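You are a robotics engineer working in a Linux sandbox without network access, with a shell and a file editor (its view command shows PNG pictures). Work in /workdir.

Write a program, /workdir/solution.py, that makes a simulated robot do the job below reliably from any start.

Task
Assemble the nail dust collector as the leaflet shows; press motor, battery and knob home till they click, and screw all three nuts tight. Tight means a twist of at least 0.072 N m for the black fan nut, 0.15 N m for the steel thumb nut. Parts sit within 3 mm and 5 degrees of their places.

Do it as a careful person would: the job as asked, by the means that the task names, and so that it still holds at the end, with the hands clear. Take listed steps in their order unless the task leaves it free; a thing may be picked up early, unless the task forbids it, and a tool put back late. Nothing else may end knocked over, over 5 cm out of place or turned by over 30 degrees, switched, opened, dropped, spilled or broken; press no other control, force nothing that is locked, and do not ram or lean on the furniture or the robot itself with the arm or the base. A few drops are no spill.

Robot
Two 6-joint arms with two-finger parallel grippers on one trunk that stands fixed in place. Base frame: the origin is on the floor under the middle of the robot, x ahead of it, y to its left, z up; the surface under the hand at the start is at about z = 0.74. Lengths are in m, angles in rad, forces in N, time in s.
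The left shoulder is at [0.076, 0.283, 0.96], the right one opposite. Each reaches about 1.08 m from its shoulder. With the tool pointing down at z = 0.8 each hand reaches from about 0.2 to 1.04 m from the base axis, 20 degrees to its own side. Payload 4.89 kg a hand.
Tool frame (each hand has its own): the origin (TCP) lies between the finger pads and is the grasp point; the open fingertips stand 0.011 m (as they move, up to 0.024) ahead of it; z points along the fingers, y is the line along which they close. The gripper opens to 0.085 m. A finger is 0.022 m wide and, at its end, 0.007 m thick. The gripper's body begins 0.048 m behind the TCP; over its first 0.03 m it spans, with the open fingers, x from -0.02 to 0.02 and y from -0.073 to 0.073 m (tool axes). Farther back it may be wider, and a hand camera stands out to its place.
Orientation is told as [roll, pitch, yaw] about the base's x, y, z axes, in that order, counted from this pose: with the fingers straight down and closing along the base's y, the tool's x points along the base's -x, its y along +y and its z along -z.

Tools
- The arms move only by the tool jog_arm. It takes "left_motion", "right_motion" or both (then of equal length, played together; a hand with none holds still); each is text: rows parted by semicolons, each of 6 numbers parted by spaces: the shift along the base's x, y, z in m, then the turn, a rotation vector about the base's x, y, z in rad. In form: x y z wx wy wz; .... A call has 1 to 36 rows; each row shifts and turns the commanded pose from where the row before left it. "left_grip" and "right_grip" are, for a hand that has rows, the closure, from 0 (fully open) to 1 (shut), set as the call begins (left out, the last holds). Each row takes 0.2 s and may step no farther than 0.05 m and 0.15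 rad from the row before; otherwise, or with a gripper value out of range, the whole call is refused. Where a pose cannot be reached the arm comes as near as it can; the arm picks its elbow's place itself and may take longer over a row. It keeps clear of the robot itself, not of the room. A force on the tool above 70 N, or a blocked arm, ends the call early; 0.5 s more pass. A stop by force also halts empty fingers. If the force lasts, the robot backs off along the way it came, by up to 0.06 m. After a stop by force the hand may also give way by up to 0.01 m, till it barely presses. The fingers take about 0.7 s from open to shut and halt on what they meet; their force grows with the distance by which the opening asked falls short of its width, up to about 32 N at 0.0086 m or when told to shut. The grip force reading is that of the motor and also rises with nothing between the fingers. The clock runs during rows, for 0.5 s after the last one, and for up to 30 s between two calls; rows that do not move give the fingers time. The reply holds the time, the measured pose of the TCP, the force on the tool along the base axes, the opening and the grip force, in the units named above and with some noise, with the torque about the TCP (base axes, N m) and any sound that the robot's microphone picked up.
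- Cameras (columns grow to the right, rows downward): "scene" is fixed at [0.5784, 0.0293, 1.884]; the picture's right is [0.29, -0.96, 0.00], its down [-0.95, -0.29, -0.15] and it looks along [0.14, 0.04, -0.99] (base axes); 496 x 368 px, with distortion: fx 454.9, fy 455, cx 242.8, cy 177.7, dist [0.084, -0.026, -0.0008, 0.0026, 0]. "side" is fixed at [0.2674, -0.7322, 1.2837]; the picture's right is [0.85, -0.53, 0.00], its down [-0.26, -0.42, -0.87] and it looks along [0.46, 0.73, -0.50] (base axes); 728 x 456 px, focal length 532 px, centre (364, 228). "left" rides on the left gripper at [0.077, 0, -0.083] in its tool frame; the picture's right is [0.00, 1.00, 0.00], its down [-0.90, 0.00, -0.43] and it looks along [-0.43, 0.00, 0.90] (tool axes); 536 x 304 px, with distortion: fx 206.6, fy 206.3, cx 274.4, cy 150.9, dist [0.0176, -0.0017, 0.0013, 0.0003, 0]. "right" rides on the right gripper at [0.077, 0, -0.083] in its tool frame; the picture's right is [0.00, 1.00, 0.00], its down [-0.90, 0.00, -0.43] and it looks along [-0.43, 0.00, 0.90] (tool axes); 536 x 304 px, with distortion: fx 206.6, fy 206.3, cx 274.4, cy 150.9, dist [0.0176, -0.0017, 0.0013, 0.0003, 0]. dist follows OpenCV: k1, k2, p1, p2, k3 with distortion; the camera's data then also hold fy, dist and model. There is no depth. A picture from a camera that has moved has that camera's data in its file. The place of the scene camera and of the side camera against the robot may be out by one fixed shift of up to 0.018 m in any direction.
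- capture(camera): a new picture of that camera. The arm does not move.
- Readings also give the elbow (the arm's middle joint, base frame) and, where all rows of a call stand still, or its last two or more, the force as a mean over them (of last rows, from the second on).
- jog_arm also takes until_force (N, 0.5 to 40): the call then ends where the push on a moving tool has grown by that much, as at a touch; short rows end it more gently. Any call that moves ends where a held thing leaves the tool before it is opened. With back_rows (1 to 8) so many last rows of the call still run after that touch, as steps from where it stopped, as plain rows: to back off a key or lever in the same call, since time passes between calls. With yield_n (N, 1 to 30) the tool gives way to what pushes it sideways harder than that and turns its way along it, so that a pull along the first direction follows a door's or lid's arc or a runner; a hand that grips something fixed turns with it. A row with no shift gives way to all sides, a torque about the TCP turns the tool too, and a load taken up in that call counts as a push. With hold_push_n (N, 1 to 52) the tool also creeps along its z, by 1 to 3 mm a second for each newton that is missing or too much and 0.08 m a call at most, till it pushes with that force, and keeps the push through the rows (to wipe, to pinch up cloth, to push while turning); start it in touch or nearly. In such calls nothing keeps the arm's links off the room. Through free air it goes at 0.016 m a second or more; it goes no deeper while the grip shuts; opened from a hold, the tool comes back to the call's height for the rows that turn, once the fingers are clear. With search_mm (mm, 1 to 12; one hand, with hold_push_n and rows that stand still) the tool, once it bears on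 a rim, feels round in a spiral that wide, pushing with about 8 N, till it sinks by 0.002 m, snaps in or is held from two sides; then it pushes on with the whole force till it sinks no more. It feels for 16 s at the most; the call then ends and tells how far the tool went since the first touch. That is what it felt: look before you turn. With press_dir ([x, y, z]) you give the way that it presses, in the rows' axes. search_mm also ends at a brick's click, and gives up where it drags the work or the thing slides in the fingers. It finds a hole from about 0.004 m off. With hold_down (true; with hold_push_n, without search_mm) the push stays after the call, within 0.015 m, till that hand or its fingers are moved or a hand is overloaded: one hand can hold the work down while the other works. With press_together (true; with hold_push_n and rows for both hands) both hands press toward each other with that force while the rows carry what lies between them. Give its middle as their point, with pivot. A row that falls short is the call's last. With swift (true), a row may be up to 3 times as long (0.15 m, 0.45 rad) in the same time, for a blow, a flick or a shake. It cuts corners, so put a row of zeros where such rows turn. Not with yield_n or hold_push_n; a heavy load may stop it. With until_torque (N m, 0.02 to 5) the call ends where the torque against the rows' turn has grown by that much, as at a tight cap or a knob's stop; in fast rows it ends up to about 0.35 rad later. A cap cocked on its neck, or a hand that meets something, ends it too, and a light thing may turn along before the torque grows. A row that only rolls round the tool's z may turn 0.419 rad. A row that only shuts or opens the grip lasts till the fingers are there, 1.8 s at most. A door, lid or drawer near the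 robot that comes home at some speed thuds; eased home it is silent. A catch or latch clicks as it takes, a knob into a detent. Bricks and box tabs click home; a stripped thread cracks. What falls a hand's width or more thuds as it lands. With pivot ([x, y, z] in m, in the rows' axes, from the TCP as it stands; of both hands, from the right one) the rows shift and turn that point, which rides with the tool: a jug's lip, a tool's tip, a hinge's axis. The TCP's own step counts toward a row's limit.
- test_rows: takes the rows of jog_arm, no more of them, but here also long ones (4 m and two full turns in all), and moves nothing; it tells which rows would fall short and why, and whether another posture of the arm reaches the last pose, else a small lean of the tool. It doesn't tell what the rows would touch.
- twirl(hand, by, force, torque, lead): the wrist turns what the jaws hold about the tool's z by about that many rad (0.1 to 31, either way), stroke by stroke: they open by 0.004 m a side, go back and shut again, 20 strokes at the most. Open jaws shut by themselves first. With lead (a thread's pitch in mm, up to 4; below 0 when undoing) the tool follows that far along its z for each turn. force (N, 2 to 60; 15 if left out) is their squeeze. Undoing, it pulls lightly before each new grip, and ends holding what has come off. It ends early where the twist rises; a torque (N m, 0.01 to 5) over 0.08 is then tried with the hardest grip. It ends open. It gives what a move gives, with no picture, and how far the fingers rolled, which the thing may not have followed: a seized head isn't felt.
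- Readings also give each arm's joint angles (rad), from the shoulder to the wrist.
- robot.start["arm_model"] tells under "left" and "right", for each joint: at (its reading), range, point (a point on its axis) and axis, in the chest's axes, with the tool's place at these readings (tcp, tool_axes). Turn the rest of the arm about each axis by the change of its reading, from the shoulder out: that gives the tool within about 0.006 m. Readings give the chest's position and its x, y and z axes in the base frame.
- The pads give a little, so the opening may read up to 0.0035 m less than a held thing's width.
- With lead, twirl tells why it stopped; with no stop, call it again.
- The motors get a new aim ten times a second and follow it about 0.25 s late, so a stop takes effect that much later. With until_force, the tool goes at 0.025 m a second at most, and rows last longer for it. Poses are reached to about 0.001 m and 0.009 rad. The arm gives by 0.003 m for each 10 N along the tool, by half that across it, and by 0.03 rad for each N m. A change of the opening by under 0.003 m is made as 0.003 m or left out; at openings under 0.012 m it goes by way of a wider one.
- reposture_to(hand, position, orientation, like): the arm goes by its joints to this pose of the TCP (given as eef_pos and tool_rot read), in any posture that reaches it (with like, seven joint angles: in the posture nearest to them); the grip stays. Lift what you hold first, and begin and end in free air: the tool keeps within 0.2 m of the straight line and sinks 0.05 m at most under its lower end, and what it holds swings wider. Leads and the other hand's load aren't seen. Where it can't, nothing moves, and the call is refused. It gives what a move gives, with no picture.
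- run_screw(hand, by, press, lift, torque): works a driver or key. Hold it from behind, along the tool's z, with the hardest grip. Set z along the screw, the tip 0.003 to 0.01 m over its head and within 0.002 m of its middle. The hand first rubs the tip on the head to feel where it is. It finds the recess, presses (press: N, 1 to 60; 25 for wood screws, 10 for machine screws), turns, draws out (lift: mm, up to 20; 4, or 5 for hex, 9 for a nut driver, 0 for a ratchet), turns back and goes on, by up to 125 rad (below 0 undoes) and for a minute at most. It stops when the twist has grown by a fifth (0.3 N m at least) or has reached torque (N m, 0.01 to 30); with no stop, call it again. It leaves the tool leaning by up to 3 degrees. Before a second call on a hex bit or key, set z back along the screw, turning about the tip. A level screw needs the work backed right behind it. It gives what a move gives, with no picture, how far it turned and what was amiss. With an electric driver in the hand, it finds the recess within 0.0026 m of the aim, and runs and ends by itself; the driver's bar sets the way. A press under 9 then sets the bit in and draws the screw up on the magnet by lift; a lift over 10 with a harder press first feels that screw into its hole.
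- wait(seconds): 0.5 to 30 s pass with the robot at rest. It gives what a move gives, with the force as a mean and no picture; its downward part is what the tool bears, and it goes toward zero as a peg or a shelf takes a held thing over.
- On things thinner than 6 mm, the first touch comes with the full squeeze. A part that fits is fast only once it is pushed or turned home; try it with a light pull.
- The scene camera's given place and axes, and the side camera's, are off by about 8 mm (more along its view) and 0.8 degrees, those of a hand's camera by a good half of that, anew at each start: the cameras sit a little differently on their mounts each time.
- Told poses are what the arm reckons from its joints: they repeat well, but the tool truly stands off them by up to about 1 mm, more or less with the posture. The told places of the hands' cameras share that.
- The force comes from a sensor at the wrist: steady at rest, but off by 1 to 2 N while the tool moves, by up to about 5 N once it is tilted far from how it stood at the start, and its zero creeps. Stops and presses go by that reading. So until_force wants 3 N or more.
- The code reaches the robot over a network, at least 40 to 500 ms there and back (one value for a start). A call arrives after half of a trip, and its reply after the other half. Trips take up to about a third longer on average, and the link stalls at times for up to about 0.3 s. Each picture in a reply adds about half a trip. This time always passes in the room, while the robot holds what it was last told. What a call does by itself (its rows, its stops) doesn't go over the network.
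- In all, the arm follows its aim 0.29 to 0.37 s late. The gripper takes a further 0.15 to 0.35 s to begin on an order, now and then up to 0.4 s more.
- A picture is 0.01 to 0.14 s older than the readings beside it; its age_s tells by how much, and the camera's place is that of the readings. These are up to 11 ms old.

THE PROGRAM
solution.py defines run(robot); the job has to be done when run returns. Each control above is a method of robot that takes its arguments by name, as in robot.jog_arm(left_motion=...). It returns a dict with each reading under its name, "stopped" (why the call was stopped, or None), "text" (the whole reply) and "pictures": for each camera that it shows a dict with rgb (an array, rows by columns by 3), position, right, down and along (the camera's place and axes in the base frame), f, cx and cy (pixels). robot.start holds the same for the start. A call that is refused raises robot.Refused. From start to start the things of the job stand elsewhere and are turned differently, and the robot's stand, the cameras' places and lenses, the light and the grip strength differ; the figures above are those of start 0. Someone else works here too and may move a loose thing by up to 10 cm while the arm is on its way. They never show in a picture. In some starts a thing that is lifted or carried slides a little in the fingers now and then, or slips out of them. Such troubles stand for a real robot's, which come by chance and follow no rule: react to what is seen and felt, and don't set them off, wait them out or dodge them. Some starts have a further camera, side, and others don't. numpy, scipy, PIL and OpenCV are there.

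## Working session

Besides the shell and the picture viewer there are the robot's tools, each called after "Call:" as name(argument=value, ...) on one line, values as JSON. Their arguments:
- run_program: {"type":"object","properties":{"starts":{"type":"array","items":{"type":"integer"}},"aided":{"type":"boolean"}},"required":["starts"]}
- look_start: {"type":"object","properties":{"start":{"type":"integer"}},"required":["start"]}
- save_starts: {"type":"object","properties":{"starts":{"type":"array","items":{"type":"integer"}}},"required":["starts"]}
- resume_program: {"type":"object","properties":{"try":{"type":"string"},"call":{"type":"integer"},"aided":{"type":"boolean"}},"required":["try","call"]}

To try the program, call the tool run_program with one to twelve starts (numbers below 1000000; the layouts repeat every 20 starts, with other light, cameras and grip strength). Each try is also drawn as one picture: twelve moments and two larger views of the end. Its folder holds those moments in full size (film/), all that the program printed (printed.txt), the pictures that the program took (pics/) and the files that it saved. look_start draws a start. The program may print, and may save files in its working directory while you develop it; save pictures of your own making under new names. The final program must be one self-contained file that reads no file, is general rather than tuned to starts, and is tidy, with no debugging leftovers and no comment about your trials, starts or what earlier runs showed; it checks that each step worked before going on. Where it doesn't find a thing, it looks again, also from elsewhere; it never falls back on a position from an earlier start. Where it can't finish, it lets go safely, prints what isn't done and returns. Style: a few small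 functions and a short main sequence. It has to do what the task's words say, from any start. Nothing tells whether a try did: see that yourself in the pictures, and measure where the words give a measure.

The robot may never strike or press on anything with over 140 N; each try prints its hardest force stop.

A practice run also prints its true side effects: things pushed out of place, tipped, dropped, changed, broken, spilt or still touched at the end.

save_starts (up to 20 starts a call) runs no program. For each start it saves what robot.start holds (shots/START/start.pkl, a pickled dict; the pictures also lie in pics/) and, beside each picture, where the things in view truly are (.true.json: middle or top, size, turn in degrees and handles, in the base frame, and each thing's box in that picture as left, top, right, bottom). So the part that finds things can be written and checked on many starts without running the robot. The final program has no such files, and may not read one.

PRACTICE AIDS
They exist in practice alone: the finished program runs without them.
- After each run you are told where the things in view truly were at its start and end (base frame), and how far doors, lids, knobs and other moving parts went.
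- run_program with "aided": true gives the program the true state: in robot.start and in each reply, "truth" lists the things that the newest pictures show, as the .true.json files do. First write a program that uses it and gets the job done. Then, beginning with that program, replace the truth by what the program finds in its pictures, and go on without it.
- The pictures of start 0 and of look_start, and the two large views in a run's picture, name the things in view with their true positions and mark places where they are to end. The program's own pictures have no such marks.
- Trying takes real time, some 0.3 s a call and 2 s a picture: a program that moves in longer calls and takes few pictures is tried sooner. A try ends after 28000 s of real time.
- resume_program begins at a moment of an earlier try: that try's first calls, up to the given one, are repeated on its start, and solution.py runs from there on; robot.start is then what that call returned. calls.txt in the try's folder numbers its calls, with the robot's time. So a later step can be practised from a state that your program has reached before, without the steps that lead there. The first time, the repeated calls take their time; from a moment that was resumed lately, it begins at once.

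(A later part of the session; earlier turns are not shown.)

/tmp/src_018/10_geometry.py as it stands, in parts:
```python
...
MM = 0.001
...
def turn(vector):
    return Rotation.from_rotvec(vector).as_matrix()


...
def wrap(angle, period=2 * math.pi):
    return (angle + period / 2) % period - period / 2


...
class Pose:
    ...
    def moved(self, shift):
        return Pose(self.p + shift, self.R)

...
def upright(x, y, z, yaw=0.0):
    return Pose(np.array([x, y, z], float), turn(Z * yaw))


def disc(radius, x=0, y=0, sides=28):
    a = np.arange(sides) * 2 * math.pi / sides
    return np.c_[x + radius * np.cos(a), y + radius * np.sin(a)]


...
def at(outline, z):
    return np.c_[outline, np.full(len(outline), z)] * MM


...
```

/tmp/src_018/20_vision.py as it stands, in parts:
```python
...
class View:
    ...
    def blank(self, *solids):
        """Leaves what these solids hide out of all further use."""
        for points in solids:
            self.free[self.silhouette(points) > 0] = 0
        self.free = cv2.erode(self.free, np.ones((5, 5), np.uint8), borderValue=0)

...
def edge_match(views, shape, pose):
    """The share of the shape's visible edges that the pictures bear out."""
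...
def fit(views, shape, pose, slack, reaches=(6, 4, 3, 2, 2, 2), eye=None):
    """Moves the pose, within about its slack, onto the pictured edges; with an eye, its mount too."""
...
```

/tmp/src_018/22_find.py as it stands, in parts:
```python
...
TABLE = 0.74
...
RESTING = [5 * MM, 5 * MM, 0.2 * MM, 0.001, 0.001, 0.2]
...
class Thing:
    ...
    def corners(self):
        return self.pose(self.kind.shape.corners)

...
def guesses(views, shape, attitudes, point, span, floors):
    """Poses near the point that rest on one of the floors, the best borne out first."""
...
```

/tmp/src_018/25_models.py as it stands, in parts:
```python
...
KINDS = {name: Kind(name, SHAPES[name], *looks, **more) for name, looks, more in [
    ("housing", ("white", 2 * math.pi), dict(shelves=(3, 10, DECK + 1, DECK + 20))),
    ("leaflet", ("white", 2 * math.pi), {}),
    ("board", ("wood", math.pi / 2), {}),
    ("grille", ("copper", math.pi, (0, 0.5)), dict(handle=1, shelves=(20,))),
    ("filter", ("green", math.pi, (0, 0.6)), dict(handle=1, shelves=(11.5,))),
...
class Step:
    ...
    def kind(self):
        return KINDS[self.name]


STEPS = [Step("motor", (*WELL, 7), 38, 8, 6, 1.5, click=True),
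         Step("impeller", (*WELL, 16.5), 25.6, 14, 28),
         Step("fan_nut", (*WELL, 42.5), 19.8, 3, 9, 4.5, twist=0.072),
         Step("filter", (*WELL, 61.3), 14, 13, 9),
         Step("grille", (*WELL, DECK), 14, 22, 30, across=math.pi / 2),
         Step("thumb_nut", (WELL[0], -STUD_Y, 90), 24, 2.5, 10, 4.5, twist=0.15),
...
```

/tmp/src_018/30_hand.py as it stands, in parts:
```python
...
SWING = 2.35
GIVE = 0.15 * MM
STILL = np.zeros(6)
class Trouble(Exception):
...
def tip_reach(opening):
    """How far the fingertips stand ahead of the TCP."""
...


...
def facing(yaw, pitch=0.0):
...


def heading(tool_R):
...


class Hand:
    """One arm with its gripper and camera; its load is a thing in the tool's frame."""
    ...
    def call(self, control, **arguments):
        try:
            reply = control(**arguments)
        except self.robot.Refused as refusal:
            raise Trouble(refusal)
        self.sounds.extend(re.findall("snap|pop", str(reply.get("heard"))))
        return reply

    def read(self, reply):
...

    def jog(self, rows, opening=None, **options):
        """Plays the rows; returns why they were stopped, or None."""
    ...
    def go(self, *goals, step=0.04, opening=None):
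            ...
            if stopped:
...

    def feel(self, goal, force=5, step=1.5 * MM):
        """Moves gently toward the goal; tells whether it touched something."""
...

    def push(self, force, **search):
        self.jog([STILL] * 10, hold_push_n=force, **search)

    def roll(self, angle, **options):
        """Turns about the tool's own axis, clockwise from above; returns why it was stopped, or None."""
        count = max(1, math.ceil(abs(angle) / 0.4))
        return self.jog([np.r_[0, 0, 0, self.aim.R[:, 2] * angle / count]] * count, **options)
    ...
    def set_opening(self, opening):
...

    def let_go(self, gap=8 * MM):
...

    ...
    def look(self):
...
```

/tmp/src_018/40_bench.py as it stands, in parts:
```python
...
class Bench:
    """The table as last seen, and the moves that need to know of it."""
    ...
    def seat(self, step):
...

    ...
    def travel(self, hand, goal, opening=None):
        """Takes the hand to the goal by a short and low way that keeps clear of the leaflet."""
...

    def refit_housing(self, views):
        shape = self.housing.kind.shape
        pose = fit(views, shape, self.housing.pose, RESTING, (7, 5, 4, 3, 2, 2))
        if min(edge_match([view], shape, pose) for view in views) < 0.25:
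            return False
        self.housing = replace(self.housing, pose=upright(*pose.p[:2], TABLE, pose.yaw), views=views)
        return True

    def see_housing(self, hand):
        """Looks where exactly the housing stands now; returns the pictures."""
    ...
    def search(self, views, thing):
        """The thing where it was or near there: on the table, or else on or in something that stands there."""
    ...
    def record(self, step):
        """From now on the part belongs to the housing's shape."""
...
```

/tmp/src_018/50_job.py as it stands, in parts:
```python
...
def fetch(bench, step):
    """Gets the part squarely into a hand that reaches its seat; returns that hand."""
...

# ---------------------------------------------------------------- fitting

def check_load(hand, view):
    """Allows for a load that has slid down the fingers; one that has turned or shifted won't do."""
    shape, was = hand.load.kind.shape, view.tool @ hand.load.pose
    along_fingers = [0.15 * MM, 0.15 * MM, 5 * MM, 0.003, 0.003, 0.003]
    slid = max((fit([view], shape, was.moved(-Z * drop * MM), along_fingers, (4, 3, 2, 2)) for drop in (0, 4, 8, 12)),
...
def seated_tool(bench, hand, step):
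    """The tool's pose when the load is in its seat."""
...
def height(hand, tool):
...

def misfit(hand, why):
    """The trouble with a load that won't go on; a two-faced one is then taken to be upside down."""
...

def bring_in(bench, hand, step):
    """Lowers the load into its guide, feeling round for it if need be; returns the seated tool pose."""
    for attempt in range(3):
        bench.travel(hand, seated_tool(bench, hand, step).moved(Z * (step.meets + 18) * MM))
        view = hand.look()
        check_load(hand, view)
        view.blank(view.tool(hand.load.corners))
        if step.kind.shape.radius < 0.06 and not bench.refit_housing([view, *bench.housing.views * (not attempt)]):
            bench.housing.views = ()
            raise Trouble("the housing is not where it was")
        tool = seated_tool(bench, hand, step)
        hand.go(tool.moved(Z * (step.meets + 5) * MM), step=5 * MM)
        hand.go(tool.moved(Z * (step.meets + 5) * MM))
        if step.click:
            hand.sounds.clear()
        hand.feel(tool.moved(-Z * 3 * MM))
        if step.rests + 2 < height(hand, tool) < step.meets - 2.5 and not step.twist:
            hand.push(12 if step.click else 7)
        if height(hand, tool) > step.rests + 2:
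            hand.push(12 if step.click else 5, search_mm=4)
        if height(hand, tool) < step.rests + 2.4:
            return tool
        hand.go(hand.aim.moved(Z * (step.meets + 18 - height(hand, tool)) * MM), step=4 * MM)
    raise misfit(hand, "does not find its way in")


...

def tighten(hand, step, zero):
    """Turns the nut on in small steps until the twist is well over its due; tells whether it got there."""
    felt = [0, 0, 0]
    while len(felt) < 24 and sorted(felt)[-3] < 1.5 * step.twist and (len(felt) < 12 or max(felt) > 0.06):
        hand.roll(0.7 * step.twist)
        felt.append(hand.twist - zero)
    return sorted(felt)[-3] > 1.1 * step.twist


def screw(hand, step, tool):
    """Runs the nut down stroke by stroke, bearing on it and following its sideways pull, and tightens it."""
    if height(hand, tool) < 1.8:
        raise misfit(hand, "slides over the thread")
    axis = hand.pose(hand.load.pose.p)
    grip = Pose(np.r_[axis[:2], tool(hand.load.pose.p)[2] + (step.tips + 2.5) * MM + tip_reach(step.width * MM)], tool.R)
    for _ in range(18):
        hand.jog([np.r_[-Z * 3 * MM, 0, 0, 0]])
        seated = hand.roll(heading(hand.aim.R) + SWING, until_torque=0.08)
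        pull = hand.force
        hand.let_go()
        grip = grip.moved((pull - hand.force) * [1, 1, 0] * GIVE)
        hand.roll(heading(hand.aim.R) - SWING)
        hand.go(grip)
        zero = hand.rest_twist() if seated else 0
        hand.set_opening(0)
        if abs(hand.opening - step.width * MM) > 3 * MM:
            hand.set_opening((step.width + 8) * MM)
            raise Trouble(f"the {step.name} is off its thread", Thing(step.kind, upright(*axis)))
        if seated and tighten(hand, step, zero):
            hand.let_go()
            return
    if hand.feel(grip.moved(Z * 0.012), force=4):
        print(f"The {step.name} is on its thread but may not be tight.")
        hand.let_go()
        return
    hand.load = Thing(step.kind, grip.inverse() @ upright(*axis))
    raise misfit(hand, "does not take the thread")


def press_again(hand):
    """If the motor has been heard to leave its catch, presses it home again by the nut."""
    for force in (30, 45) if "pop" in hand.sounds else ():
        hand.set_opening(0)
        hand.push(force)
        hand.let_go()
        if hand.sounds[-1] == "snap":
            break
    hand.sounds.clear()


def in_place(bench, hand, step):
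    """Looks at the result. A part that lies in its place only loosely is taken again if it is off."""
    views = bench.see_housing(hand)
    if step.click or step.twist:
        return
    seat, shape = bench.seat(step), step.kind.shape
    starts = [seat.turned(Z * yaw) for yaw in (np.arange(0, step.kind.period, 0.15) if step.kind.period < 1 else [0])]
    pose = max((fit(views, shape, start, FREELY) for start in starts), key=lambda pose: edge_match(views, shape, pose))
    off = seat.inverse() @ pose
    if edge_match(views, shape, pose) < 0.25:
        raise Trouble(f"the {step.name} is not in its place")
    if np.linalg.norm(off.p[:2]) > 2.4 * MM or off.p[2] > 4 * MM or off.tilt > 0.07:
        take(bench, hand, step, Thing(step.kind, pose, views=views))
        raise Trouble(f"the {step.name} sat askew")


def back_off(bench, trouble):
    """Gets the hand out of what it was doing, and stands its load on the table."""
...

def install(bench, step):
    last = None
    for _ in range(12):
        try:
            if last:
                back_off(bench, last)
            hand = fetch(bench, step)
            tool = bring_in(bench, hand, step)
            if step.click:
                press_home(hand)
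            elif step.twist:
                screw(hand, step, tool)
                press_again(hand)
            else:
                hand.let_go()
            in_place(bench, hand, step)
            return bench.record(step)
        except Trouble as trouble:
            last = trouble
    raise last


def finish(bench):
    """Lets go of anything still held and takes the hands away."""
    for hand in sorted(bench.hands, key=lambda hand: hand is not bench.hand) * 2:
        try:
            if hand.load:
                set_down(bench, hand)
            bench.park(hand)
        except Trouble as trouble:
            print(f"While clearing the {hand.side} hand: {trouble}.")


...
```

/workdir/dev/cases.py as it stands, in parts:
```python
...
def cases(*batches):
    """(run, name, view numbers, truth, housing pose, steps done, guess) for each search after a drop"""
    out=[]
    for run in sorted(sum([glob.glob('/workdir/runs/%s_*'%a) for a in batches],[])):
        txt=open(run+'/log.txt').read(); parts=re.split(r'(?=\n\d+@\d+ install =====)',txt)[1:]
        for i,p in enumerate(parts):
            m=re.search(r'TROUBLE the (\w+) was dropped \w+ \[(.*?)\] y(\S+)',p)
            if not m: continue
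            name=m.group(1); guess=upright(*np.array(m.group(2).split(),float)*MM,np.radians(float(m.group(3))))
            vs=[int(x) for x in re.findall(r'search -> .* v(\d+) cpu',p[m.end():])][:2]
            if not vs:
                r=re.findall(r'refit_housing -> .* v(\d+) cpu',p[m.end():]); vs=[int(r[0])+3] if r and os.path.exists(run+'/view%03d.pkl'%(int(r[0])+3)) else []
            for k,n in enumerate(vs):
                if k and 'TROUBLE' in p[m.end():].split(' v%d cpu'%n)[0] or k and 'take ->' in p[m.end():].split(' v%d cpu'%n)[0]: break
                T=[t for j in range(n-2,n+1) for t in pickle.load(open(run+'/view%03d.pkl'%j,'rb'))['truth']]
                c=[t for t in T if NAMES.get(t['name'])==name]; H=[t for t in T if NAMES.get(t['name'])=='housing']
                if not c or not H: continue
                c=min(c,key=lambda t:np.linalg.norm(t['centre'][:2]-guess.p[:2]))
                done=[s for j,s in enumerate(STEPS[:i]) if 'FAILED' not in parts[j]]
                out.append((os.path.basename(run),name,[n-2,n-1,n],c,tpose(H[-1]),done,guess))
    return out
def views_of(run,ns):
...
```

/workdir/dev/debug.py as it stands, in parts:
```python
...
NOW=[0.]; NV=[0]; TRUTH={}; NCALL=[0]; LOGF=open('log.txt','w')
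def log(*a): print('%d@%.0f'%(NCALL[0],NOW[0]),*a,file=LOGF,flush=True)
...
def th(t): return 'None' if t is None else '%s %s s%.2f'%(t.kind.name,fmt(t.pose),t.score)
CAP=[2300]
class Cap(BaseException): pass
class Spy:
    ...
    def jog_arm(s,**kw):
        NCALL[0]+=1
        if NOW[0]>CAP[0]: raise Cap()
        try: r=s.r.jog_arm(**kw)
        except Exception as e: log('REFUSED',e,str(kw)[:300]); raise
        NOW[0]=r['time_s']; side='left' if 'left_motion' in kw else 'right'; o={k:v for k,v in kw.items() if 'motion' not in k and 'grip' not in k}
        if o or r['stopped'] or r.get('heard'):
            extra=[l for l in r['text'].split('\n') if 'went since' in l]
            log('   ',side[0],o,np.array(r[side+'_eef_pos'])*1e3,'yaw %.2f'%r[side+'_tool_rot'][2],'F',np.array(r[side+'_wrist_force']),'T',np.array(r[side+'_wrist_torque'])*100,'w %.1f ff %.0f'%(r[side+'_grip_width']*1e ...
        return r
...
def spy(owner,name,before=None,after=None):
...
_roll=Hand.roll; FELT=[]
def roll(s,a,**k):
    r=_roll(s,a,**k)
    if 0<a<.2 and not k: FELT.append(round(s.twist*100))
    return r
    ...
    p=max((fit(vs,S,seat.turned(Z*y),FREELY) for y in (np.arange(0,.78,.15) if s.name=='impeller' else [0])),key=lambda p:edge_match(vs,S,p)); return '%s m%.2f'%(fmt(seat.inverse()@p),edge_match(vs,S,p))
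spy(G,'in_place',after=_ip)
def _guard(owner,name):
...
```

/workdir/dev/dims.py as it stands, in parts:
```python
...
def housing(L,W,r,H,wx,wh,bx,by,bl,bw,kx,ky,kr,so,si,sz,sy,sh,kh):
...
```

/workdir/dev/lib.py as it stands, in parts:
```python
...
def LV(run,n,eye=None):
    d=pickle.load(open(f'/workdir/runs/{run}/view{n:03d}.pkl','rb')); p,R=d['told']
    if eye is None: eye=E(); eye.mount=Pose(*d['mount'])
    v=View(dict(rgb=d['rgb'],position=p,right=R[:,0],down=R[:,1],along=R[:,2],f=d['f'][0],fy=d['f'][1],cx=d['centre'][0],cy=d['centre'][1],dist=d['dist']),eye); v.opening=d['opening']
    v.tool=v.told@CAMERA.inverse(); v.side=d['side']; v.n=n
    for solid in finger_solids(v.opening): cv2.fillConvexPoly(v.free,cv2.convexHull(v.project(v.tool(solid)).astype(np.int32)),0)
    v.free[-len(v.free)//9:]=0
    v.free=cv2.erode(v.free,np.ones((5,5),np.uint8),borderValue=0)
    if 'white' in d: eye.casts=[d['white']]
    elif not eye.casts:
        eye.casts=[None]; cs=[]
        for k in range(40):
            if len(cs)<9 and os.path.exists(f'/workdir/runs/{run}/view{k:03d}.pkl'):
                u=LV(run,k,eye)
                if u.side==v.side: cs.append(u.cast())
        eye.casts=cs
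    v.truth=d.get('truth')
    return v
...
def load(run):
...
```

```bash
cd /workdir && export OMP_NUM_THREADS=1 OPENBLAS_NUM_THREADS=1 && cp -r src /tmp/src_018_bak && python3 - <<'E'
import re
p='src/40_bench.py'; s=open(p).read()
old=s[s.index("    def refit_housing"):s.index("        if min(edge_match([view], shape, pose) for view in views) < 0.25:")]
new='''    def refit_housing(self, views):
        """Follows the housing where it has slid a little; tells whether it was made out."""
        shape, was = self.housing.kind.shape, self.housing.pose
        turns = [turn(Z * yaw) @ was.R for yaw in np.arange(-0.12, 0.13, 0.03)]
        pose = max((fit(views, shape, start, RESTING, (7, 5, 4, 3, 2, 2))
                    for start in [was, *guesses(views, shape, turns, self.housing.middle, 0.02, [TABLE])[:2]]),
                   key=lambda pose: edge_match(views, shape, pose))
'''
open(p,'w').write(s.replace(old,new))
E
grep -n "refit_housing\|install" runs/018_start68/log.txt | cut -c1-130 | sed -n 14,34p
cat > /tmp/r.py <<'E'
from lib import *
from cases import views_of
import re,time
class R: pass
r=R(); r.start=pickle.load(open('/workdir/shots/0/start.pkl','rb'))
rng=np.random.default_rng(0)
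for run in sys.argv[1:]:
    b=Bench(r); b.housing=Thing(KINDS['housing'],upright(0,0,TABLE)); k=-1; out=[]
    for l in open(f'/workdir/runs/{run}/log.txt'):
        if 'install ===' in l:
            if k>=0: b.record(STEPS[k])
            k+=1
        m=re.search(r"refit_housing -> True \[(.*?)\] y(\S+) t\S+ (\[.*\]) v(\d+)",l)
        if m:
            n=int(m.group(4)); ms=eval(m.group(3)); H=upright(*np.array(m.group(1).split(),float)*MM,np.radians(float(m.group(2))))
            d=pickle.load(open(f'/workdir/runs/{run}/view{n:03d}.pkl','rb'))
            if d['load']:
                vs=views_of(run,[n]); vs[0].blank(vs[0].tool(Pose(*d['load'][1:])(KINDS[d['load'][0]].shape.corners)))
            else: vs=views_of(run,[n-1,n])
            b.housing.pose=upright(*(H.p[:2]+rng.uniform(-.012,.012,2)),TABLE,H.yaw+rng.uniform(-.08,.08)); t0=time.process_time()
            ok=b.refit_housing(vs); P=b.housing.pose
            print(run[-2:],k,n,len(vs),ok,(P.p-H.p)[:2]*1e3,'%.1f'%np.degrees(wrap(P.yaw-H.yaw)),ms,['%.2f'%edge_match([v],b.housing.kind.shape,P) for v in vs],'cpu%.1f'%(time.process_time()-t0))
E
./py /tmp/r.py 018_start68
```

```text
88:284@496 refit_housing -> True [624.9 -12.1 740. ] y-86.9 t0.0 ['0.65', '0.80'] v63 cpu0
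97:314@548 refit_housing -> True [625.4 -12.3 740. ] y-87.2 t0.0 ['0.50', '0.37'] v70 cpu0
99:314@548 install =========== thumb_nut
106:334@579 refit_housing -> True [625.2 -12.2 740. ] y-87.1 t0.0 ['0.53', '0.51', '0.59'] v75 cpu0
120:407@728 refit_housing -> True [627.4 -10.2 740. ] y-85.2 t0.0 ['0.31', '0.38'] v77 cpu0
122:407@728 install =========== thumb_nut
130:432@768 refit_housing -> True [627.4 -10.2 740. ] y-85.2 t0.0 ['0.28', '0.39'] v83 cpu0
138:463@832 refit_housing -> True [626.8 -11.4 740. ] y-85.4 t0.0 ['0.29', '0.34'] v95 cpu0
151:518@935 refit_housing -> True [627.6 -10.2 740. ] y-85.2 t0.0 ['0.30', '0.39'] v121 cpu0
156:536@970 refit_housing -> True [627.4 -10.3 740. ] y-85.3 t0.0 ['0.29', '0.40'] v127 cpu0
163:552@1001 refit_housing -> True [627.4 -10.3 740. ] y-85.2 t0.0 ['0.27', '0.30', '0.40'] v132 cpu0
170:568@1034 refit_housing -> True [627.3 -10.  740. ] y-85.2 t0.0 ['0.27', '0.38'] v134 cpu0
199:687@1228 refit_housing -> True [627.3 -10.1 740. ] y-85.2 t0.0 ['0.28', '0.27', '0.37'] v173 cpu0
207:703@1271 refit_housing -> True [627.5 -10.2 740. ] y-85.2 t0.0 ['0.28', '0.40'] v175 cpu0
230:773@1385 refit_housing -> True [627.4 -10.2 740. ] y-85.3 t0.0 ['0.28', '0.29', '0.39'] v188 cpu0
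238:789@1430 refit_housing -> True [627.4 -10.2 740. ] y-85.1 t0.0 ['0.27', '0.40'] v190 cpu0
261:859@1545 refit_housing -> True [627.5 -10.3 740. ] y-85.1 t0.0 ['0.28', '0.27', '0.39'] v203 cpu0
269:875@1587 refit_housing -> True [627.2 -10.3 740. ] y-85.2 t0.0 ['0.29', '0.40'] v205 cpu0
292:945@1702 refit_housing -> True [627.3 -10.1 740. ] y-85.2 t0.0 ['0.25', '0.29', '0.39'] v218 cpu0
296:952@1727 refit_housing -> True [627.4 -10.  740. ] y-85.6 t0.0 ['0.32'] v219 cpu0
304:969@1770 refit_housing -> True [626.9 -11.3 740. ] y-85.4 t0.0 ['0.29', '0.36'] v221 cpu0
68 0 33 2 True [-0. -0.] 0.0 ['0.60', '0.67'] ['0.60', '0.67'] cpu0.2
68 0 38 1 True [0.  0.1] 0.1 ['0.48', '0.49', '0.54'] ['0.49'] cpu0.1
68 0 40 2 True [-0. -0.] -0.0 ['0.60', '0.68'] ['0.60', '0.68'] cpu0.2
68 1 45 1 True [0.1 0.1] 0.0 ['0.58', '0.62', '0.69'] ['0.57'] cpu0.1
68 1 47 2 True [0. 0.] 0.0 ['0.61', '0.69'] ['0.61', '0.69'] cpu0.2
68 2 52 1 True [ 0.3 -1.5] -0.1 ['0.42', '0.64', '0.75'] ['0.40'] cpu0.1
68 2 54 2 True [-0. -0.] 0.0 ['0.64', '0.76'] ['0.64', '0.76'] cpu0.2
68 3 61 2 True [0. 0.] 0.0 ['0.56', '0.53'] ['0.56', '0.53'] cpu0.2
68 4 63 2 True [ 0. -0.] -0.0 ['0.65', '0.80'] ['0.65', '0.80'] cpu0.2
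68 4 70 2 True [-0. -0.] -0.0 ['0.50', '0.37'] ['0.50', '0.37'] cpu0.2
68 5 75 1 True [-0.1  0.5] -0.2 ['0.53', '0.51', '0.59'] ['0.48'] cpu0.2
68 5 77 2 True [-9.1 -0.8] -0.1 ['0.31', '0.38'] ['0.48', '0.59'] cpu0.3
68 6 83 2 True [-9.  -0.7] -0.2 ['0.28', '0.39'] ['0.47', '0.61'] cpu0.3
68 6 95 2 True [-9.1 -0.8] -0.1 ['0.29', '0.34'] ['0.47', '0.57'] cpu0.4
68 6 121 2 True [-9.1 -0.7] -0.2 ['0.30', '0.39'] ['0.50', '0.61'] cpu0.4
68 6 127 2 True [-9.  -0.8] -0.1 ['0.29', '0.40'] ['0.49', '0.62'] cpu0.3
68 6 132 1 True [-9.5 -0.5] -0.2 ['0.27', '0.30', '0.40'] ['0.54'] cpu0.2
68 6 134 2 True [-8.8 -0.8] -0.2 ['0.27', '0.38'] ['0.49', '0.57'] cpu0.4
68 6 173 1 True [-9.4 -0.8] -0.2 ['0.28', '0.27', '0.37'] ['0.51'] cpu0.2
68 6 175 2 True [-9.1 -0.7] -0.2 ['0.28', '0.40'] ['0.48', '0.60'] cpu0.4
68 6 188 1 True [-9.6 -0.7] -0.1 ['0.28', '0.29', '0.39'] ['0.53'] cpu0.2
68 6 190 2 True [-9.  -0.8] -0.2 ['0.27', '0.40'] ['0.45', '0.62'] cpu0.3
68 6 203 1 True [-9.7 -0.6] -0.3 ['0.28', '0.27', '0.39'] ['0.55'] cpu0.2
68 6 205 2 True [-8.8 -0.8] -0.1 ['0.29', '0.40'] ['0.49', '0.63'] cpu0.3
68 6 218 1 True [-9.5 -0.4] -0.2 ['0.25', '0.29', '0.39'] ['0.55'] cpu0.2
68 6 219 1 True [-9.7 -0.7] 0.2 ['0.32'] ['0.56'] cpu0.2
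68 6 221 2 True [-9.2 -0.7] -0.1 ['0.29', '0.36'] ['0.49', '0.57'] cpu0.3
68 6 227 2 True [-9.  -0.8] -0.2 ['0.28', '0.40'] ['0.47', '0.62'] cpu0.3
68 6 244 2 True [-0.  0.] 0.0 ['0.47', '0.56'] ['0.48', '0.56'] cpu0.3
68 6 249 1 True [ 0. -0.] 0.0 ['0.60', '0.48', '0.53'] ['0.60'] cpu0.2
68 6 251 2 True [-0.  0.] -0.0 ['0.45', '0.56'] ['0.45', '0.56'] cpu0.3
68 7 253 2 True [-0. -0.] -0.0 ['0.49', '0.58'] ['0.49', '0.58'] cpu0.4
68 7 258 1 True [ 0.6 -0.2] 0.0 ['0.42', '0.49', '0.59'] ['0.43'] cpu0.2
68 7 260 2 True [-0.  0.] -0.0 ['0.43', '0.59'] ['0.43', '0.59'] cpu0.4
68 8 265 1 True [ 0.1 -0.1] 0.2 ['0.39', '0.43', '0.63'] ['0.40'] cpu0.2
68 8 267 2 True [0.  0.1] -0.0 ['0.44', '0.52'] ['0.44', '0.52'] cpu0.4
68 9 269 2 True [-0.  0.] -0.0 ['0.48', '0.58'] ['0.48', '0.58'] cpu0.4
68 9 274 1 True [ 0.4 -0. ] -0.3 ['0.41', '0.47', '0.58'] ['0.52'] cpu0.2
68 9 276 2 True [-0.  0.] -0.0 ['0.50', '0.56'] ['0.50', '0.56'] cpu0.4
```

```bash
cd /workdir && python3 - <<'E'
p='src/50_job.py'; s=open(p).read()
old=s[s.index("def bring_in("):s.index("def tighten(")]
new='''def lower(hand, step, tool):
    """Lowers the load from just over its seat until it touches; returns the height at which it did."""
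    for _ in range(2):
        hand.go(tool.moved(Z * (step.meets + 5) * MM), step=5 * MM)
    hand.feel(tool.moved(-Z * 3 * MM))
    return height(hand, tool)


def probe_in(hand, step, tool):
    """Tries a nut at one place after another; it is lifted in between, so as not to drag the work."""
    for aside in PROBES @ tool.R.T:
        if lower(hand, step, tool.moved(aside)) > step.rests + 2:
            hand.push(5)
        if height(hand, tool) < step.rests + 2.4:
            return
        hand.go(hand.aim.moved(Z * 6 * MM))


def search_in(hand, step, tool):
    if step.rests + 2 < lower(hand, step, tool) < step.meets - 2.5:
        hand.push(12 if step.click else 7)
    if height(hand, tool) > step.rests + 2:
        hand.push(12 if step.click else 5, search_mm=4)


def bring_in(bench, hand, step):
    """Lowers the load into its guide, feeling round for it if need be; returns the seated tool pose."""
    for attempt in range(3):
        bench.travel(hand, seated_tool(bench, hand, step).moved(Z * (step.meets + 18) * MM))
        view = hand.look()
        check_load(hand, view)
        view.blank(view.tool(hand.load.corners))
        if step.kind.shape.radius < 0.06 and not bench.refit_housing([view, *bench.housing.views * (not attempt)]):
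            bench.housing.views = ()
            raise Trouble("the housing is not where it was")
        tool = seated_tool(bench, hand, step)
        if step.click:
            hand.sounds.clear()
        (probe_in if step.twist and attempt < 2 else search_in)(hand, step, tool)
        if height(hand, tool) < step.rests + 2.4:
            return tool
        hand.go(hand.aim.moved(Z * (step.meets + 18 - height(hand, tool)) * MM), step=4 * MM)
    raise misfit(hand, "does not find its way in")


def press_home(hand):
    for force in (30, 45):
        hand.push(force)
        if hand.sounds[-1:] == ["snap"]:
            hand.let_go()
            return
    raise misfit(hand, "does not click")


'''
s=s.replace(old,new)
old=s[s.index("def press_again("):s.index("def in_place(")]
new='''def press_again(bench, hand, step):
    """If a catch was last heard to open, presses on the part with shut fingers until it clicks again."""
    top = bench.seat(step)(Z * (step.kind.shape.corners[:, 2].max() + tip_reach(0)))
    tool = Pose(top, hand.aim.R)
    for force in (20, 30, 45):
        if hand.sounds[-1:] == ["pop"]:
            hand.go(hand.aim.moved(Z * (15 - height(hand, tool)) * MM), step=0.01)
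            hand.go(tool.moved(Z * 8 * MM), opening=0)
            if hand.feel(tool.moved(-Z * 4 * MM)):
                hand.push(force)
    if hand.sounds[-1:] == ["pop"]:
        print(f"A catch under the {step.name} may be open.")
    hand.sounds.clear()


'''
s=s.replace(old,new)
s=s.replace('''                screw(hand, step, tool)
                press_again(hand)
            else:
                hand.let_go()
''','''                screw(hand, step, tool)
            else:
                hand.let_go()
            press_again(bench, hand, step)
''')
s=s.replace('''# ---------------------------------------------------------------- fitting

''','''# ---------------------------------------------------------------- fitting

PROBES = at(np.vstack([[-0.5, 0], disc(1.5, -0.5, sides=6)]), 0)


''')
open(p,'w').write(s)
p='src/30_hand.py'; s=open(p).read()
s=s.replace('''self.sounds.extend(re.findall("snap|pop", str(reply.get("heard"))))''','''self.sounds.extend(sound for sound in ("snap", "pop") if sound in str(reply.get("heard")))''')
open(p,'w').write(s)
E
grep -n "re\.\b" src/*.py | grep -v "where\|here\.\|ure\.\|are\.\|ore\.\|are\b" | head; grep -h HEARD runs/01[5-9]*/log.txt | sed 's/.*HEARD //' | cut -c1-22 | sed 's/ r[0-9].*//; s/  .*//; s/ *$//' | sort | uniq -c
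```

```text
     81 pop
    195 snap
     14 thud
```

```bash
cd /workdir && python3 - <<'E'
p='src/30_hand.py'; s=open(p).read()
s=s.replace('''    def push(self, force, **search):
        self.jog([STILL] * 10, hold_push_n=force, **search)
''','''    def push(self, force, **search):
        """Pushes downward with the force, and eases off again."""
        self.jog([STILL] * 10, hold_push_n=force, **search)
        self.jog([np.r_[Z * max(0, self.force[2] - 2) * 2 * GIVE, 0, 0, 0], STILL])
        self.aim = self.pose
''')
open(p,'w').write(s)
p='src/10_geometry.py'; s=open(p).read(); open(p,'w').write(s.replace("import re\n",""))
p='src/50_job.py'; s=open(p).read()
s=s.replace("hand.go(tool.moved(Z * 8 * MM), opening=0)","hand.go(tool.moved(Z * 10 * MM), opening=0)")
s=s.replace('''def in_place(bench, hand, step):
    """Looks at the result. A part that lies in its place only loosely is taken again if it is off."""
    views = bench.see_housing(hand)
    if step.click or step.twist:
        return
    seat, shape''','''def check_place(bench, hand, step):
    """Looks at a part that lies loosely in its place, and takes it again if it is off."""
    views = bench.see_housing(hand)
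    seat, shape''')
old=s[s.index("def install("):s.index("def finish(")]
new='''def put_in(bench, hand, step):
    tool = bring_in(bench, hand, step)
    if step.click:
        press_home(hand)
    elif step.twist:
        screw(hand, step, tool)
    else:
        hand.let_go()
        return check_place(bench, hand, step)
    press_again(bench, hand, step)
    bench.see_housing(hand)


def install(bench, step):
    last = None
    for _ in range(12):
        try:
            if last:
                back_off(bench, last)
            put_in(bench, fetch(bench, step), step)
            return bench.record(step)
        except Trouble as trouble:
            last = trouble
    raise last


'''
s=s.replace(old,new)
open(p,'w').write(s)
p='dev/debug.py'; s=open(p).read()
s=s.replace("spy(G,'in_place',after=_ip)","spy(G,'check_place',after=_ip)\nspy(G,'lower',after=lambda r,h,s,t:'%.1f at %s'%(r,(h.pose.p-t.p)[:2]*1e3))")
s=s.replace("if o or r['stopped'] or r.get('heard'):","if o or r['stopped'] or r.get('heard') or LOUD[0]:").replace("CAP=[2300]","CAP=[2300]; LOUD=[0]")
open(p,'w').write(s)
E
cat > dev/strokes.py <<'E'


# ================= development: compare ways of turning the fan nut
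RNG=np.random.default_rng(); B=[None]
def push(self,force,**search):
    self.jog([STILL]*10,hold_push_n=force,**search); f=self.force[2]; LOUD[0]=force>15
    if force>15: self.jog([STILL]*3)
    self.jog([np.r_[Z*max(0,min(f-2,16))*2*GIVE,0,0,0],STILL])
    if force>15:
        for i in range(3):
            if self.force[2]>4: self.jog([np.r_[Z*(self.force[2]-2)*2*GIVE,0,0,0],STILL,STILL])
    self.aim=self.pose; LOUD[0]=0
Hand.push=push
_pi=put_in
def put_in(b,h,s): B[0]=b; _pi(b,h,s)
def screw(hand,step,tool):
    log('BEGIN',list(hand.sounds)); centre=tool.moved((hand.pose.p-tool.p)*[1,1,0])
    for k,d in enumerate(at(disc(1.3,sides=8),0)):
        if 'pop' in hand.sounds[-1:]: break
        hand.go(hand.aim.moved(Z*6*MM)); t0=NOW[0]; n=len(hand.sounds); h1=lower(hand,step,centre.moved(d)); n1=len(hand.sounds)
        if h1>6.5: hand.push(5,**({'yield_n':2} if k%2 else {}))
        log('PROBE',k%2,'h %.1f %.1f'%(h1,height(hand,tool)),'F',hand.force,hand.sounds[n:n1],hand.sounds[n1:],'t%.1f'%(NOW[0]-t0))
    hand.go(hand.aim.moved(Z*6*MM)); probe_in(hand,step,centre.moved(tool.R[:,0]*.5*MM))
    if height(hand,tool)>6.9: hand.push(5,search_mm=4)
    axis=hand.pose(hand.load.pose.p)
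    grip=Pose(np.r_[axis[:2],tool(hand.load.pose.p)[2]+(step.tips+2.5)*MM+tip_reach(step.width*MM)],tool.R)
    for i in range(3):
        hand.jog([np.r_[-Z*3*MM,0,0,0]]); hand.roll(heading(hand.aim.R)+SWING,until_torque=0.08); pull=hand.force; hand.let_go()
        grip=grip.moved((pull-hand.force)*[1,1,0]*GIVE); hand.roll(heading(hand.aim.R)-SWING); hand.go(grip); hand.set_opening(0)
    side=1
    for i in range(80):
        if 'pop' in hand.sounds[-1:]:
            hand.let_go(); s0=hand.sounds[-1]; LOUD[0]=1
            was=B[0].housing.pose; B[0].housing.pose=was.moved((grip.p-B[0].seat(step).p)*[1,1,0])
            press_again(B[0],hand,step); B[0].housing.pose=was; LOUD[0]=0
            hand.go(Pose(grip.p+Z*.025,facing(side*SWING)),opening=.028); hand.jog([STILL]*3); hand.go(Pose(grip.p,facing(side*SWING)),step=.005); hand.go(Pose(grip.p,facing(side*SWING))); hand.set_opening(0)
        hand.sounds.clear(); way=(i//2)%4; t0=NOW[0]; p0=hand.pose; opt={}
        if way==3 and side<0: way=4
        if way in (0,1): hand.jog([np.r_[-Z*3*MM,0,0,0]])
        opt=[{},dict(yield_n=2),dict(hold_push_n=10,yield_n=2),{},dict(hold_push_n=10)][way]
        try:
            if way==3:
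                r=hand.call(hand.robot.twirl,hand=hand.side,by=4.7,force=4,lead=0.8); NCALL[0]+=1; NOW[0]=r['time_s']; hand.read(r); hand.aim=hand.pose; st=r['stopped']; log('TWIRL',r['text'][-150:].replace('\n',' / '))
            else: st=hand.roll(heading(hand.aim.R)+side*SWING,until_torque=0.08,**opt)
        except Trouble: st='refused'
        pull=hand.force; d=hand.pose.p-p0.p; t1=NOW[0]; tw=hand.twist; yaw=heading(hand.pose.R); tilt=np.degrees(np.arccos(min(1,-hand.pose.R[2,2]))); s1=list(hand.sounds)
        hand.set_opening(.028)
        log('STROKE',way,side,'dz %.1f'%(d[2]*1e3),'F',pull-hand.force,'tw %.2f'%tw,'yaw %.2f'%yaw,'t %.1f'%(t1-t0),list(hand.sounds),'STOP' if st else '','d',d[:2]*1e3,'tilt %.1f'%tilt,s1)
        if way in (0,4): grip=grip.moved((pull-hand.force)*[1,1,0]*GIVE)
        elif way!=3: grip=grip.moved((hand.pose.p-grip.p)*[.5,.5,0])
        side=-side
        hand.roll(heading(hand.aim.R)-side*SWING)
        for _ in range(3):
            hand.go(Pose(grip.p,facing(side*SWING)))
            if abs(hand.pose.p[2]-grip.p[2])<.0008: break
        hand.set_opening(0)
        if NOW[0]>1000: break
    hand.let_go(); raise Cap()
E
./mk dev/debug.py dev/strokes.py
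```

```text
(no output)
```

```bash
cd /workdir && cp solution.py /tmp/exp_strokes.py && cat > solution.py <<'E'
import numpy as np
def run(robot):
    def j(tag, rows, **k):
        r=robot.jog_arm(left_motion="; ".join("0 0 %.4f 0 0 0"%z for z in rows), **k)
        print(tag, np.round(np.array(r['left_eef_pos'])*1e3,1), np.round(r['left_wrist_force'],1), r.get('heard'), round(r['left_grip_width']*1e3,1))
    j('still',[0]*3)
    j('push30',[0]*10,hold_push_n=30)
    j('still',[0]*3)
    j('tiny',[0.0001,0,0])
    j('up3',[0.003,0,0])
    j('up3',[0.003,0,0])
    j('push30',[0]*10,hold_push_n=30)
    j('open',[0]*4,left_grip=0.45)
    j('tiny',[0.0001,0,0])
    j('up10',[0.01,0,0])
E
sed -n 84,90p runs/019_start63/calls.txt
```

```text
84 162.9 s capture
85 164.8 s jog_arm
86 166.1 s jog_arm
87 168.7 s jog_arm
88 171.5 s jog_arm
89 174.4 s jog_arm
90 177.0 s jog_arm
```

Call:
resume_program(try="019_start63", call=87)

```text
start 63: the program ran to its end; ended at 188 s after 10 calls; force stops 0; side effects: dust housing is still touched; picture: runs/020_start63/film.png
truly, at the start (base frame, m): dust collector housing middle [0.66, 0.077, 0.79], turned -84.0 degrees; fan impeller middle [0.735, 0.314, 0.761], turned -90.0 degrees; pleated filter middle [0.764, 0.461, 0.76], turned -70.0 degrees; copper grille middle [0.713, -0.15, 0.764], turned -90.0 degrees; wrist pad middle [0.742, -0.306, 0.762], turned 96.0 degrees; fan motor middle [0.593, 0.267, 0.77], turned 100.0 degrees; black fan nut middle [0.613, 0.434, 0.755], turned -179.0 degrees; steel thumb nut middle [0.59, -0.158, 0.754], turned 176.0 degrees; steel thumb nut middle [0.47, -0.229, 0.747], turned 97.0 degrees; battery pack middle [0.52, -0.169, 0.767], turned -64.0 degrees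; speed knob middle [0.601, 0.517, 0.754], turned 39.0 degrees; left dust collector parts board middle [0.673, 0.382, 0.744], turned -90.0 degrees; right dust collector parts board middle [0.673, -0.202, 0.744], turned -90.0 degrees
truly, at the end (base frame, m): dust collector housing middle [0.66, 0.076, 0.79], turned -84.0 degrees; fan impeller middle [0.735, 0.314, 0.761], turned -90.0 degrees; pleated filter middle [0.764, 0.461, 0.76], turned -70.0 degrees; copper grille middle [0.713, -0.15, 0.764], turned -90.0 degrees; wrist pad middle [0.742, -0.306, 0.762], turned 96.0 degrees; fan motor middle [0.655, 0.118, 0.77], turned 96.0 degrees; black fan nut middle [0.613, 0.434, 0.755], turned -179.0 degrees; steel thumb nut middle [0.59, -0.158, 0.754], turned 176.0 degrees; steel thumb nut middle [0.47, -0.229, 0.747], turned 97.0 degrees; battery pack middle [0.52, -0.169, 0.767], turned -64.0 degrees; speed knob middle [0.601, 0.517, 0.754], turned 39.0 degrees; dust collector leaflet middle [0.913, 0.09, 0.873], turned -90.0 degrees; left dust collector parts board middle [0.673, 0.382, 0.744], turned -90.0 degrees; right dust collector parts board middle [0.673, -0.202, 0.744], turned -90.0 degrees
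still [656.2 118.5 779.2] [-0.5  0.4  0.2] None 38.1
push30 [657.  118.6 774.9] [-6.8  3.3 26.9] snap 38.1
still [657.  118.6 774.9] [-6.9  3.5 26.7] None 38.1
tiny [657.  118.6 774.5] [-6.1  3.6 26.7] None 38.1
up3 [657.  118.6 774.5] [-4.2  3.1 20.9] None 38.1
up3 [657.  118.6 774.5] [-2.3  2.3 14.4] None 38.1
push30 [657.  118.6 774.5] [-6.9  4.3 29.8] None 38.1
open [657.  118.6 774.5] [-0.4  0.4  0.6] None 47.4
tiny [656.7 118.4 768.6] [-4.2  5.4 19.8] None 46.4
up10 [656.1 118.7 769.6] [-0.2  1.1 -5.4] None 46.1
```

```bash
cd /workdir && cat > solution.py <<'E'
import numpy as np
def run(robot):
    def j(tag, rows, **k):
        r=robot.jog_arm(left_motion="; ".join("0 0 %.4f 0 0 0"%z for z in rows), **k)
        print(tag, np.round(np.array(r['left_eef_pos'])*1e3,1), np.round(r['left_wrist_force'],1), r.get('heard'), round(r['left_grip_width']*1e3,1))
    j('push30',[0]*10,hold_push_n=30)
    for i in range(3): j('push4',[0]*2,hold_push_n=4)
    j('push45',[0]*10,hold_push_n=45)
    j('push4',[0]*10,hold_push_n=4)
    j('push45',[0]*10,hold_push_n=45)
    j('push4',[0]*5,hold_push_n=4)
    j('push4',[0]*5,hold_push_n=4)
    j('open',[0]*4,left_grip=0.45)
    j('tiny',[0.0001,0,0])
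    j('up10',[0.01,0,0])
E
```

```text
(no output)
```

Call:
resume_program(try="019_start63", call=87)

```text
start 63: the program ran to its end; ended at 192 s after 12 calls; force stops 0; side effects: none; picture: runs/021_start63/film.png
truly, at the start (base frame, m): dust collector housing middle [0.66, 0.077, 0.79], turned -84.0 degrees; fan impeller middle [0.735, 0.314, 0.761], turned -90.0 degrees; pleated filter middle [0.764, 0.461, 0.76], turned -70.0 degrees; copper grille middle [0.713, -0.15, 0.764], turned -90.0 degrees; wrist pad middle [0.742, -0.306, 0.762], turned 96.0 degrees; fan motor middle [0.593, 0.267, 0.77], turned 100.0 degrees; black fan nut middle [0.613, 0.434, 0.755], turned -179.0 degrees; steel thumb nut middle [0.59, -0.158, 0.754], turned 176.0 degrees; steel thumb nut middle [0.47, -0.229, 0.747], turned 97.0 degrees; battery pack middle [0.52, -0.169, 0.767], turned -64.0 degrees; speed knob middle [0.601, 0.517, 0.754], turned 39.0 degrees; left dust collector parts board middle [0.673, 0.382, 0.744], turned -90.0 degrees; right dust collector parts board middle [0.673, -0.202, 0.744], turned -90.0 degrees
truly, at the end (base frame, m): dust collector housing middle [0.66, 0.077, 0.79], turned -84.0 degrees; fan impeller middle [0.735, 0.314, 0.761], turned -90.0 degrees; pleated filter middle [0.764, 0.461, 0.76], turned -70.0 degrees; copper grille middle [0.713, -0.15, 0.764], turned -90.0 degrees; wrist pad middle [0.742, -0.306, 0.762], turned 96.0 degrees; fan motor middle [0.656, 0.118, 0.77], turned 96.0 degrees; steel thumb nut middle [0.59, -0.158, 0.754], turned 176.0 degrees; steel thumb nut middle [0.47, -0.229, 0.747], turned 97.0 degrees; battery pack middle [0.52, -0.169, 0.767], turned -64.0 degrees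; speed knob middle [0.601, 0.517, 0.754], turned 39.0 degrees; dust collector leaflet middle [0.913, 0.09, 0.873], turned -90.0 degrees; left dust collector parts board middle [0.673, 0.382, 0.744], turned -90.0 degrees; right dust collector parts board middle [0.673, -0.202, 0.744], turned -90.0 degrees
push30 [656.8 118.5 775. ] [-7.1  3.5 26.3] snap 38.1
push4 [656.8 118.5 775. ] [0.7 1.7 4.6] None 38.1
push4 [656.8 118.5 775. ] [1.9 1.5 2.5] None 38.1
push4 [656.8 118.5 775. ] [1.3 1.7 4.7] None 38.1
push45 [656.9 118.5 774.6] [-9.1  6.  45.1] None 38.1
push4 [656.9 118.6 774.6] [2.3 1.4 2.6] None 38.1
push45 [656.9 118.6 774.6] [-9.  6. 45.] None 38.1
push4 [656.9 118.6 774.6] [2.6 1.3 2.5] None 38.1
push4 [656.9 118.6 774.6] [2.7 1.2 2.8] None 38.1
open [656.9 118.6 774.6] [-0.2  0.6  0.2] None 47.4
tiny [656.2 118.5 772.7] [-0.1  0.5  0.5] None 47.4
up10 [656.2 118.4 782.6] [-0.7  0.4 -0.3] None 47.4
```

```bash
cd /workdir && python3 - <<'E'
p='src/30_hand.py'; s=open(p).read()
old=s[s.index("    def push("):s.index("    def roll(")]
s=s.replace(old,'''    def push(self, force, **search):
        self.jog([STILL] * 10, hold_push_n=force, **search)

    def press(self, force):
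        """Pushes hard, and eases off again."""
        self.push(force)
        self.push(4)

''')
open(p,'w').write(s)
p='src/50_job.py'; s=open(p).read()
assert s.count("hand.push(force)")==2
s=s.replace("hand.push(force)","hand.press(force)")
open(p,'w').write(s)
p='dev/strokes.py'; s=open(p).read()
s=s.replace(s[s.index("def push(self"):s.index("_pi=put_in")],"")
open(p,'w').write(s)
E
./mk dev/debug.py dev/strokes.py
```

```text
(no output)
```

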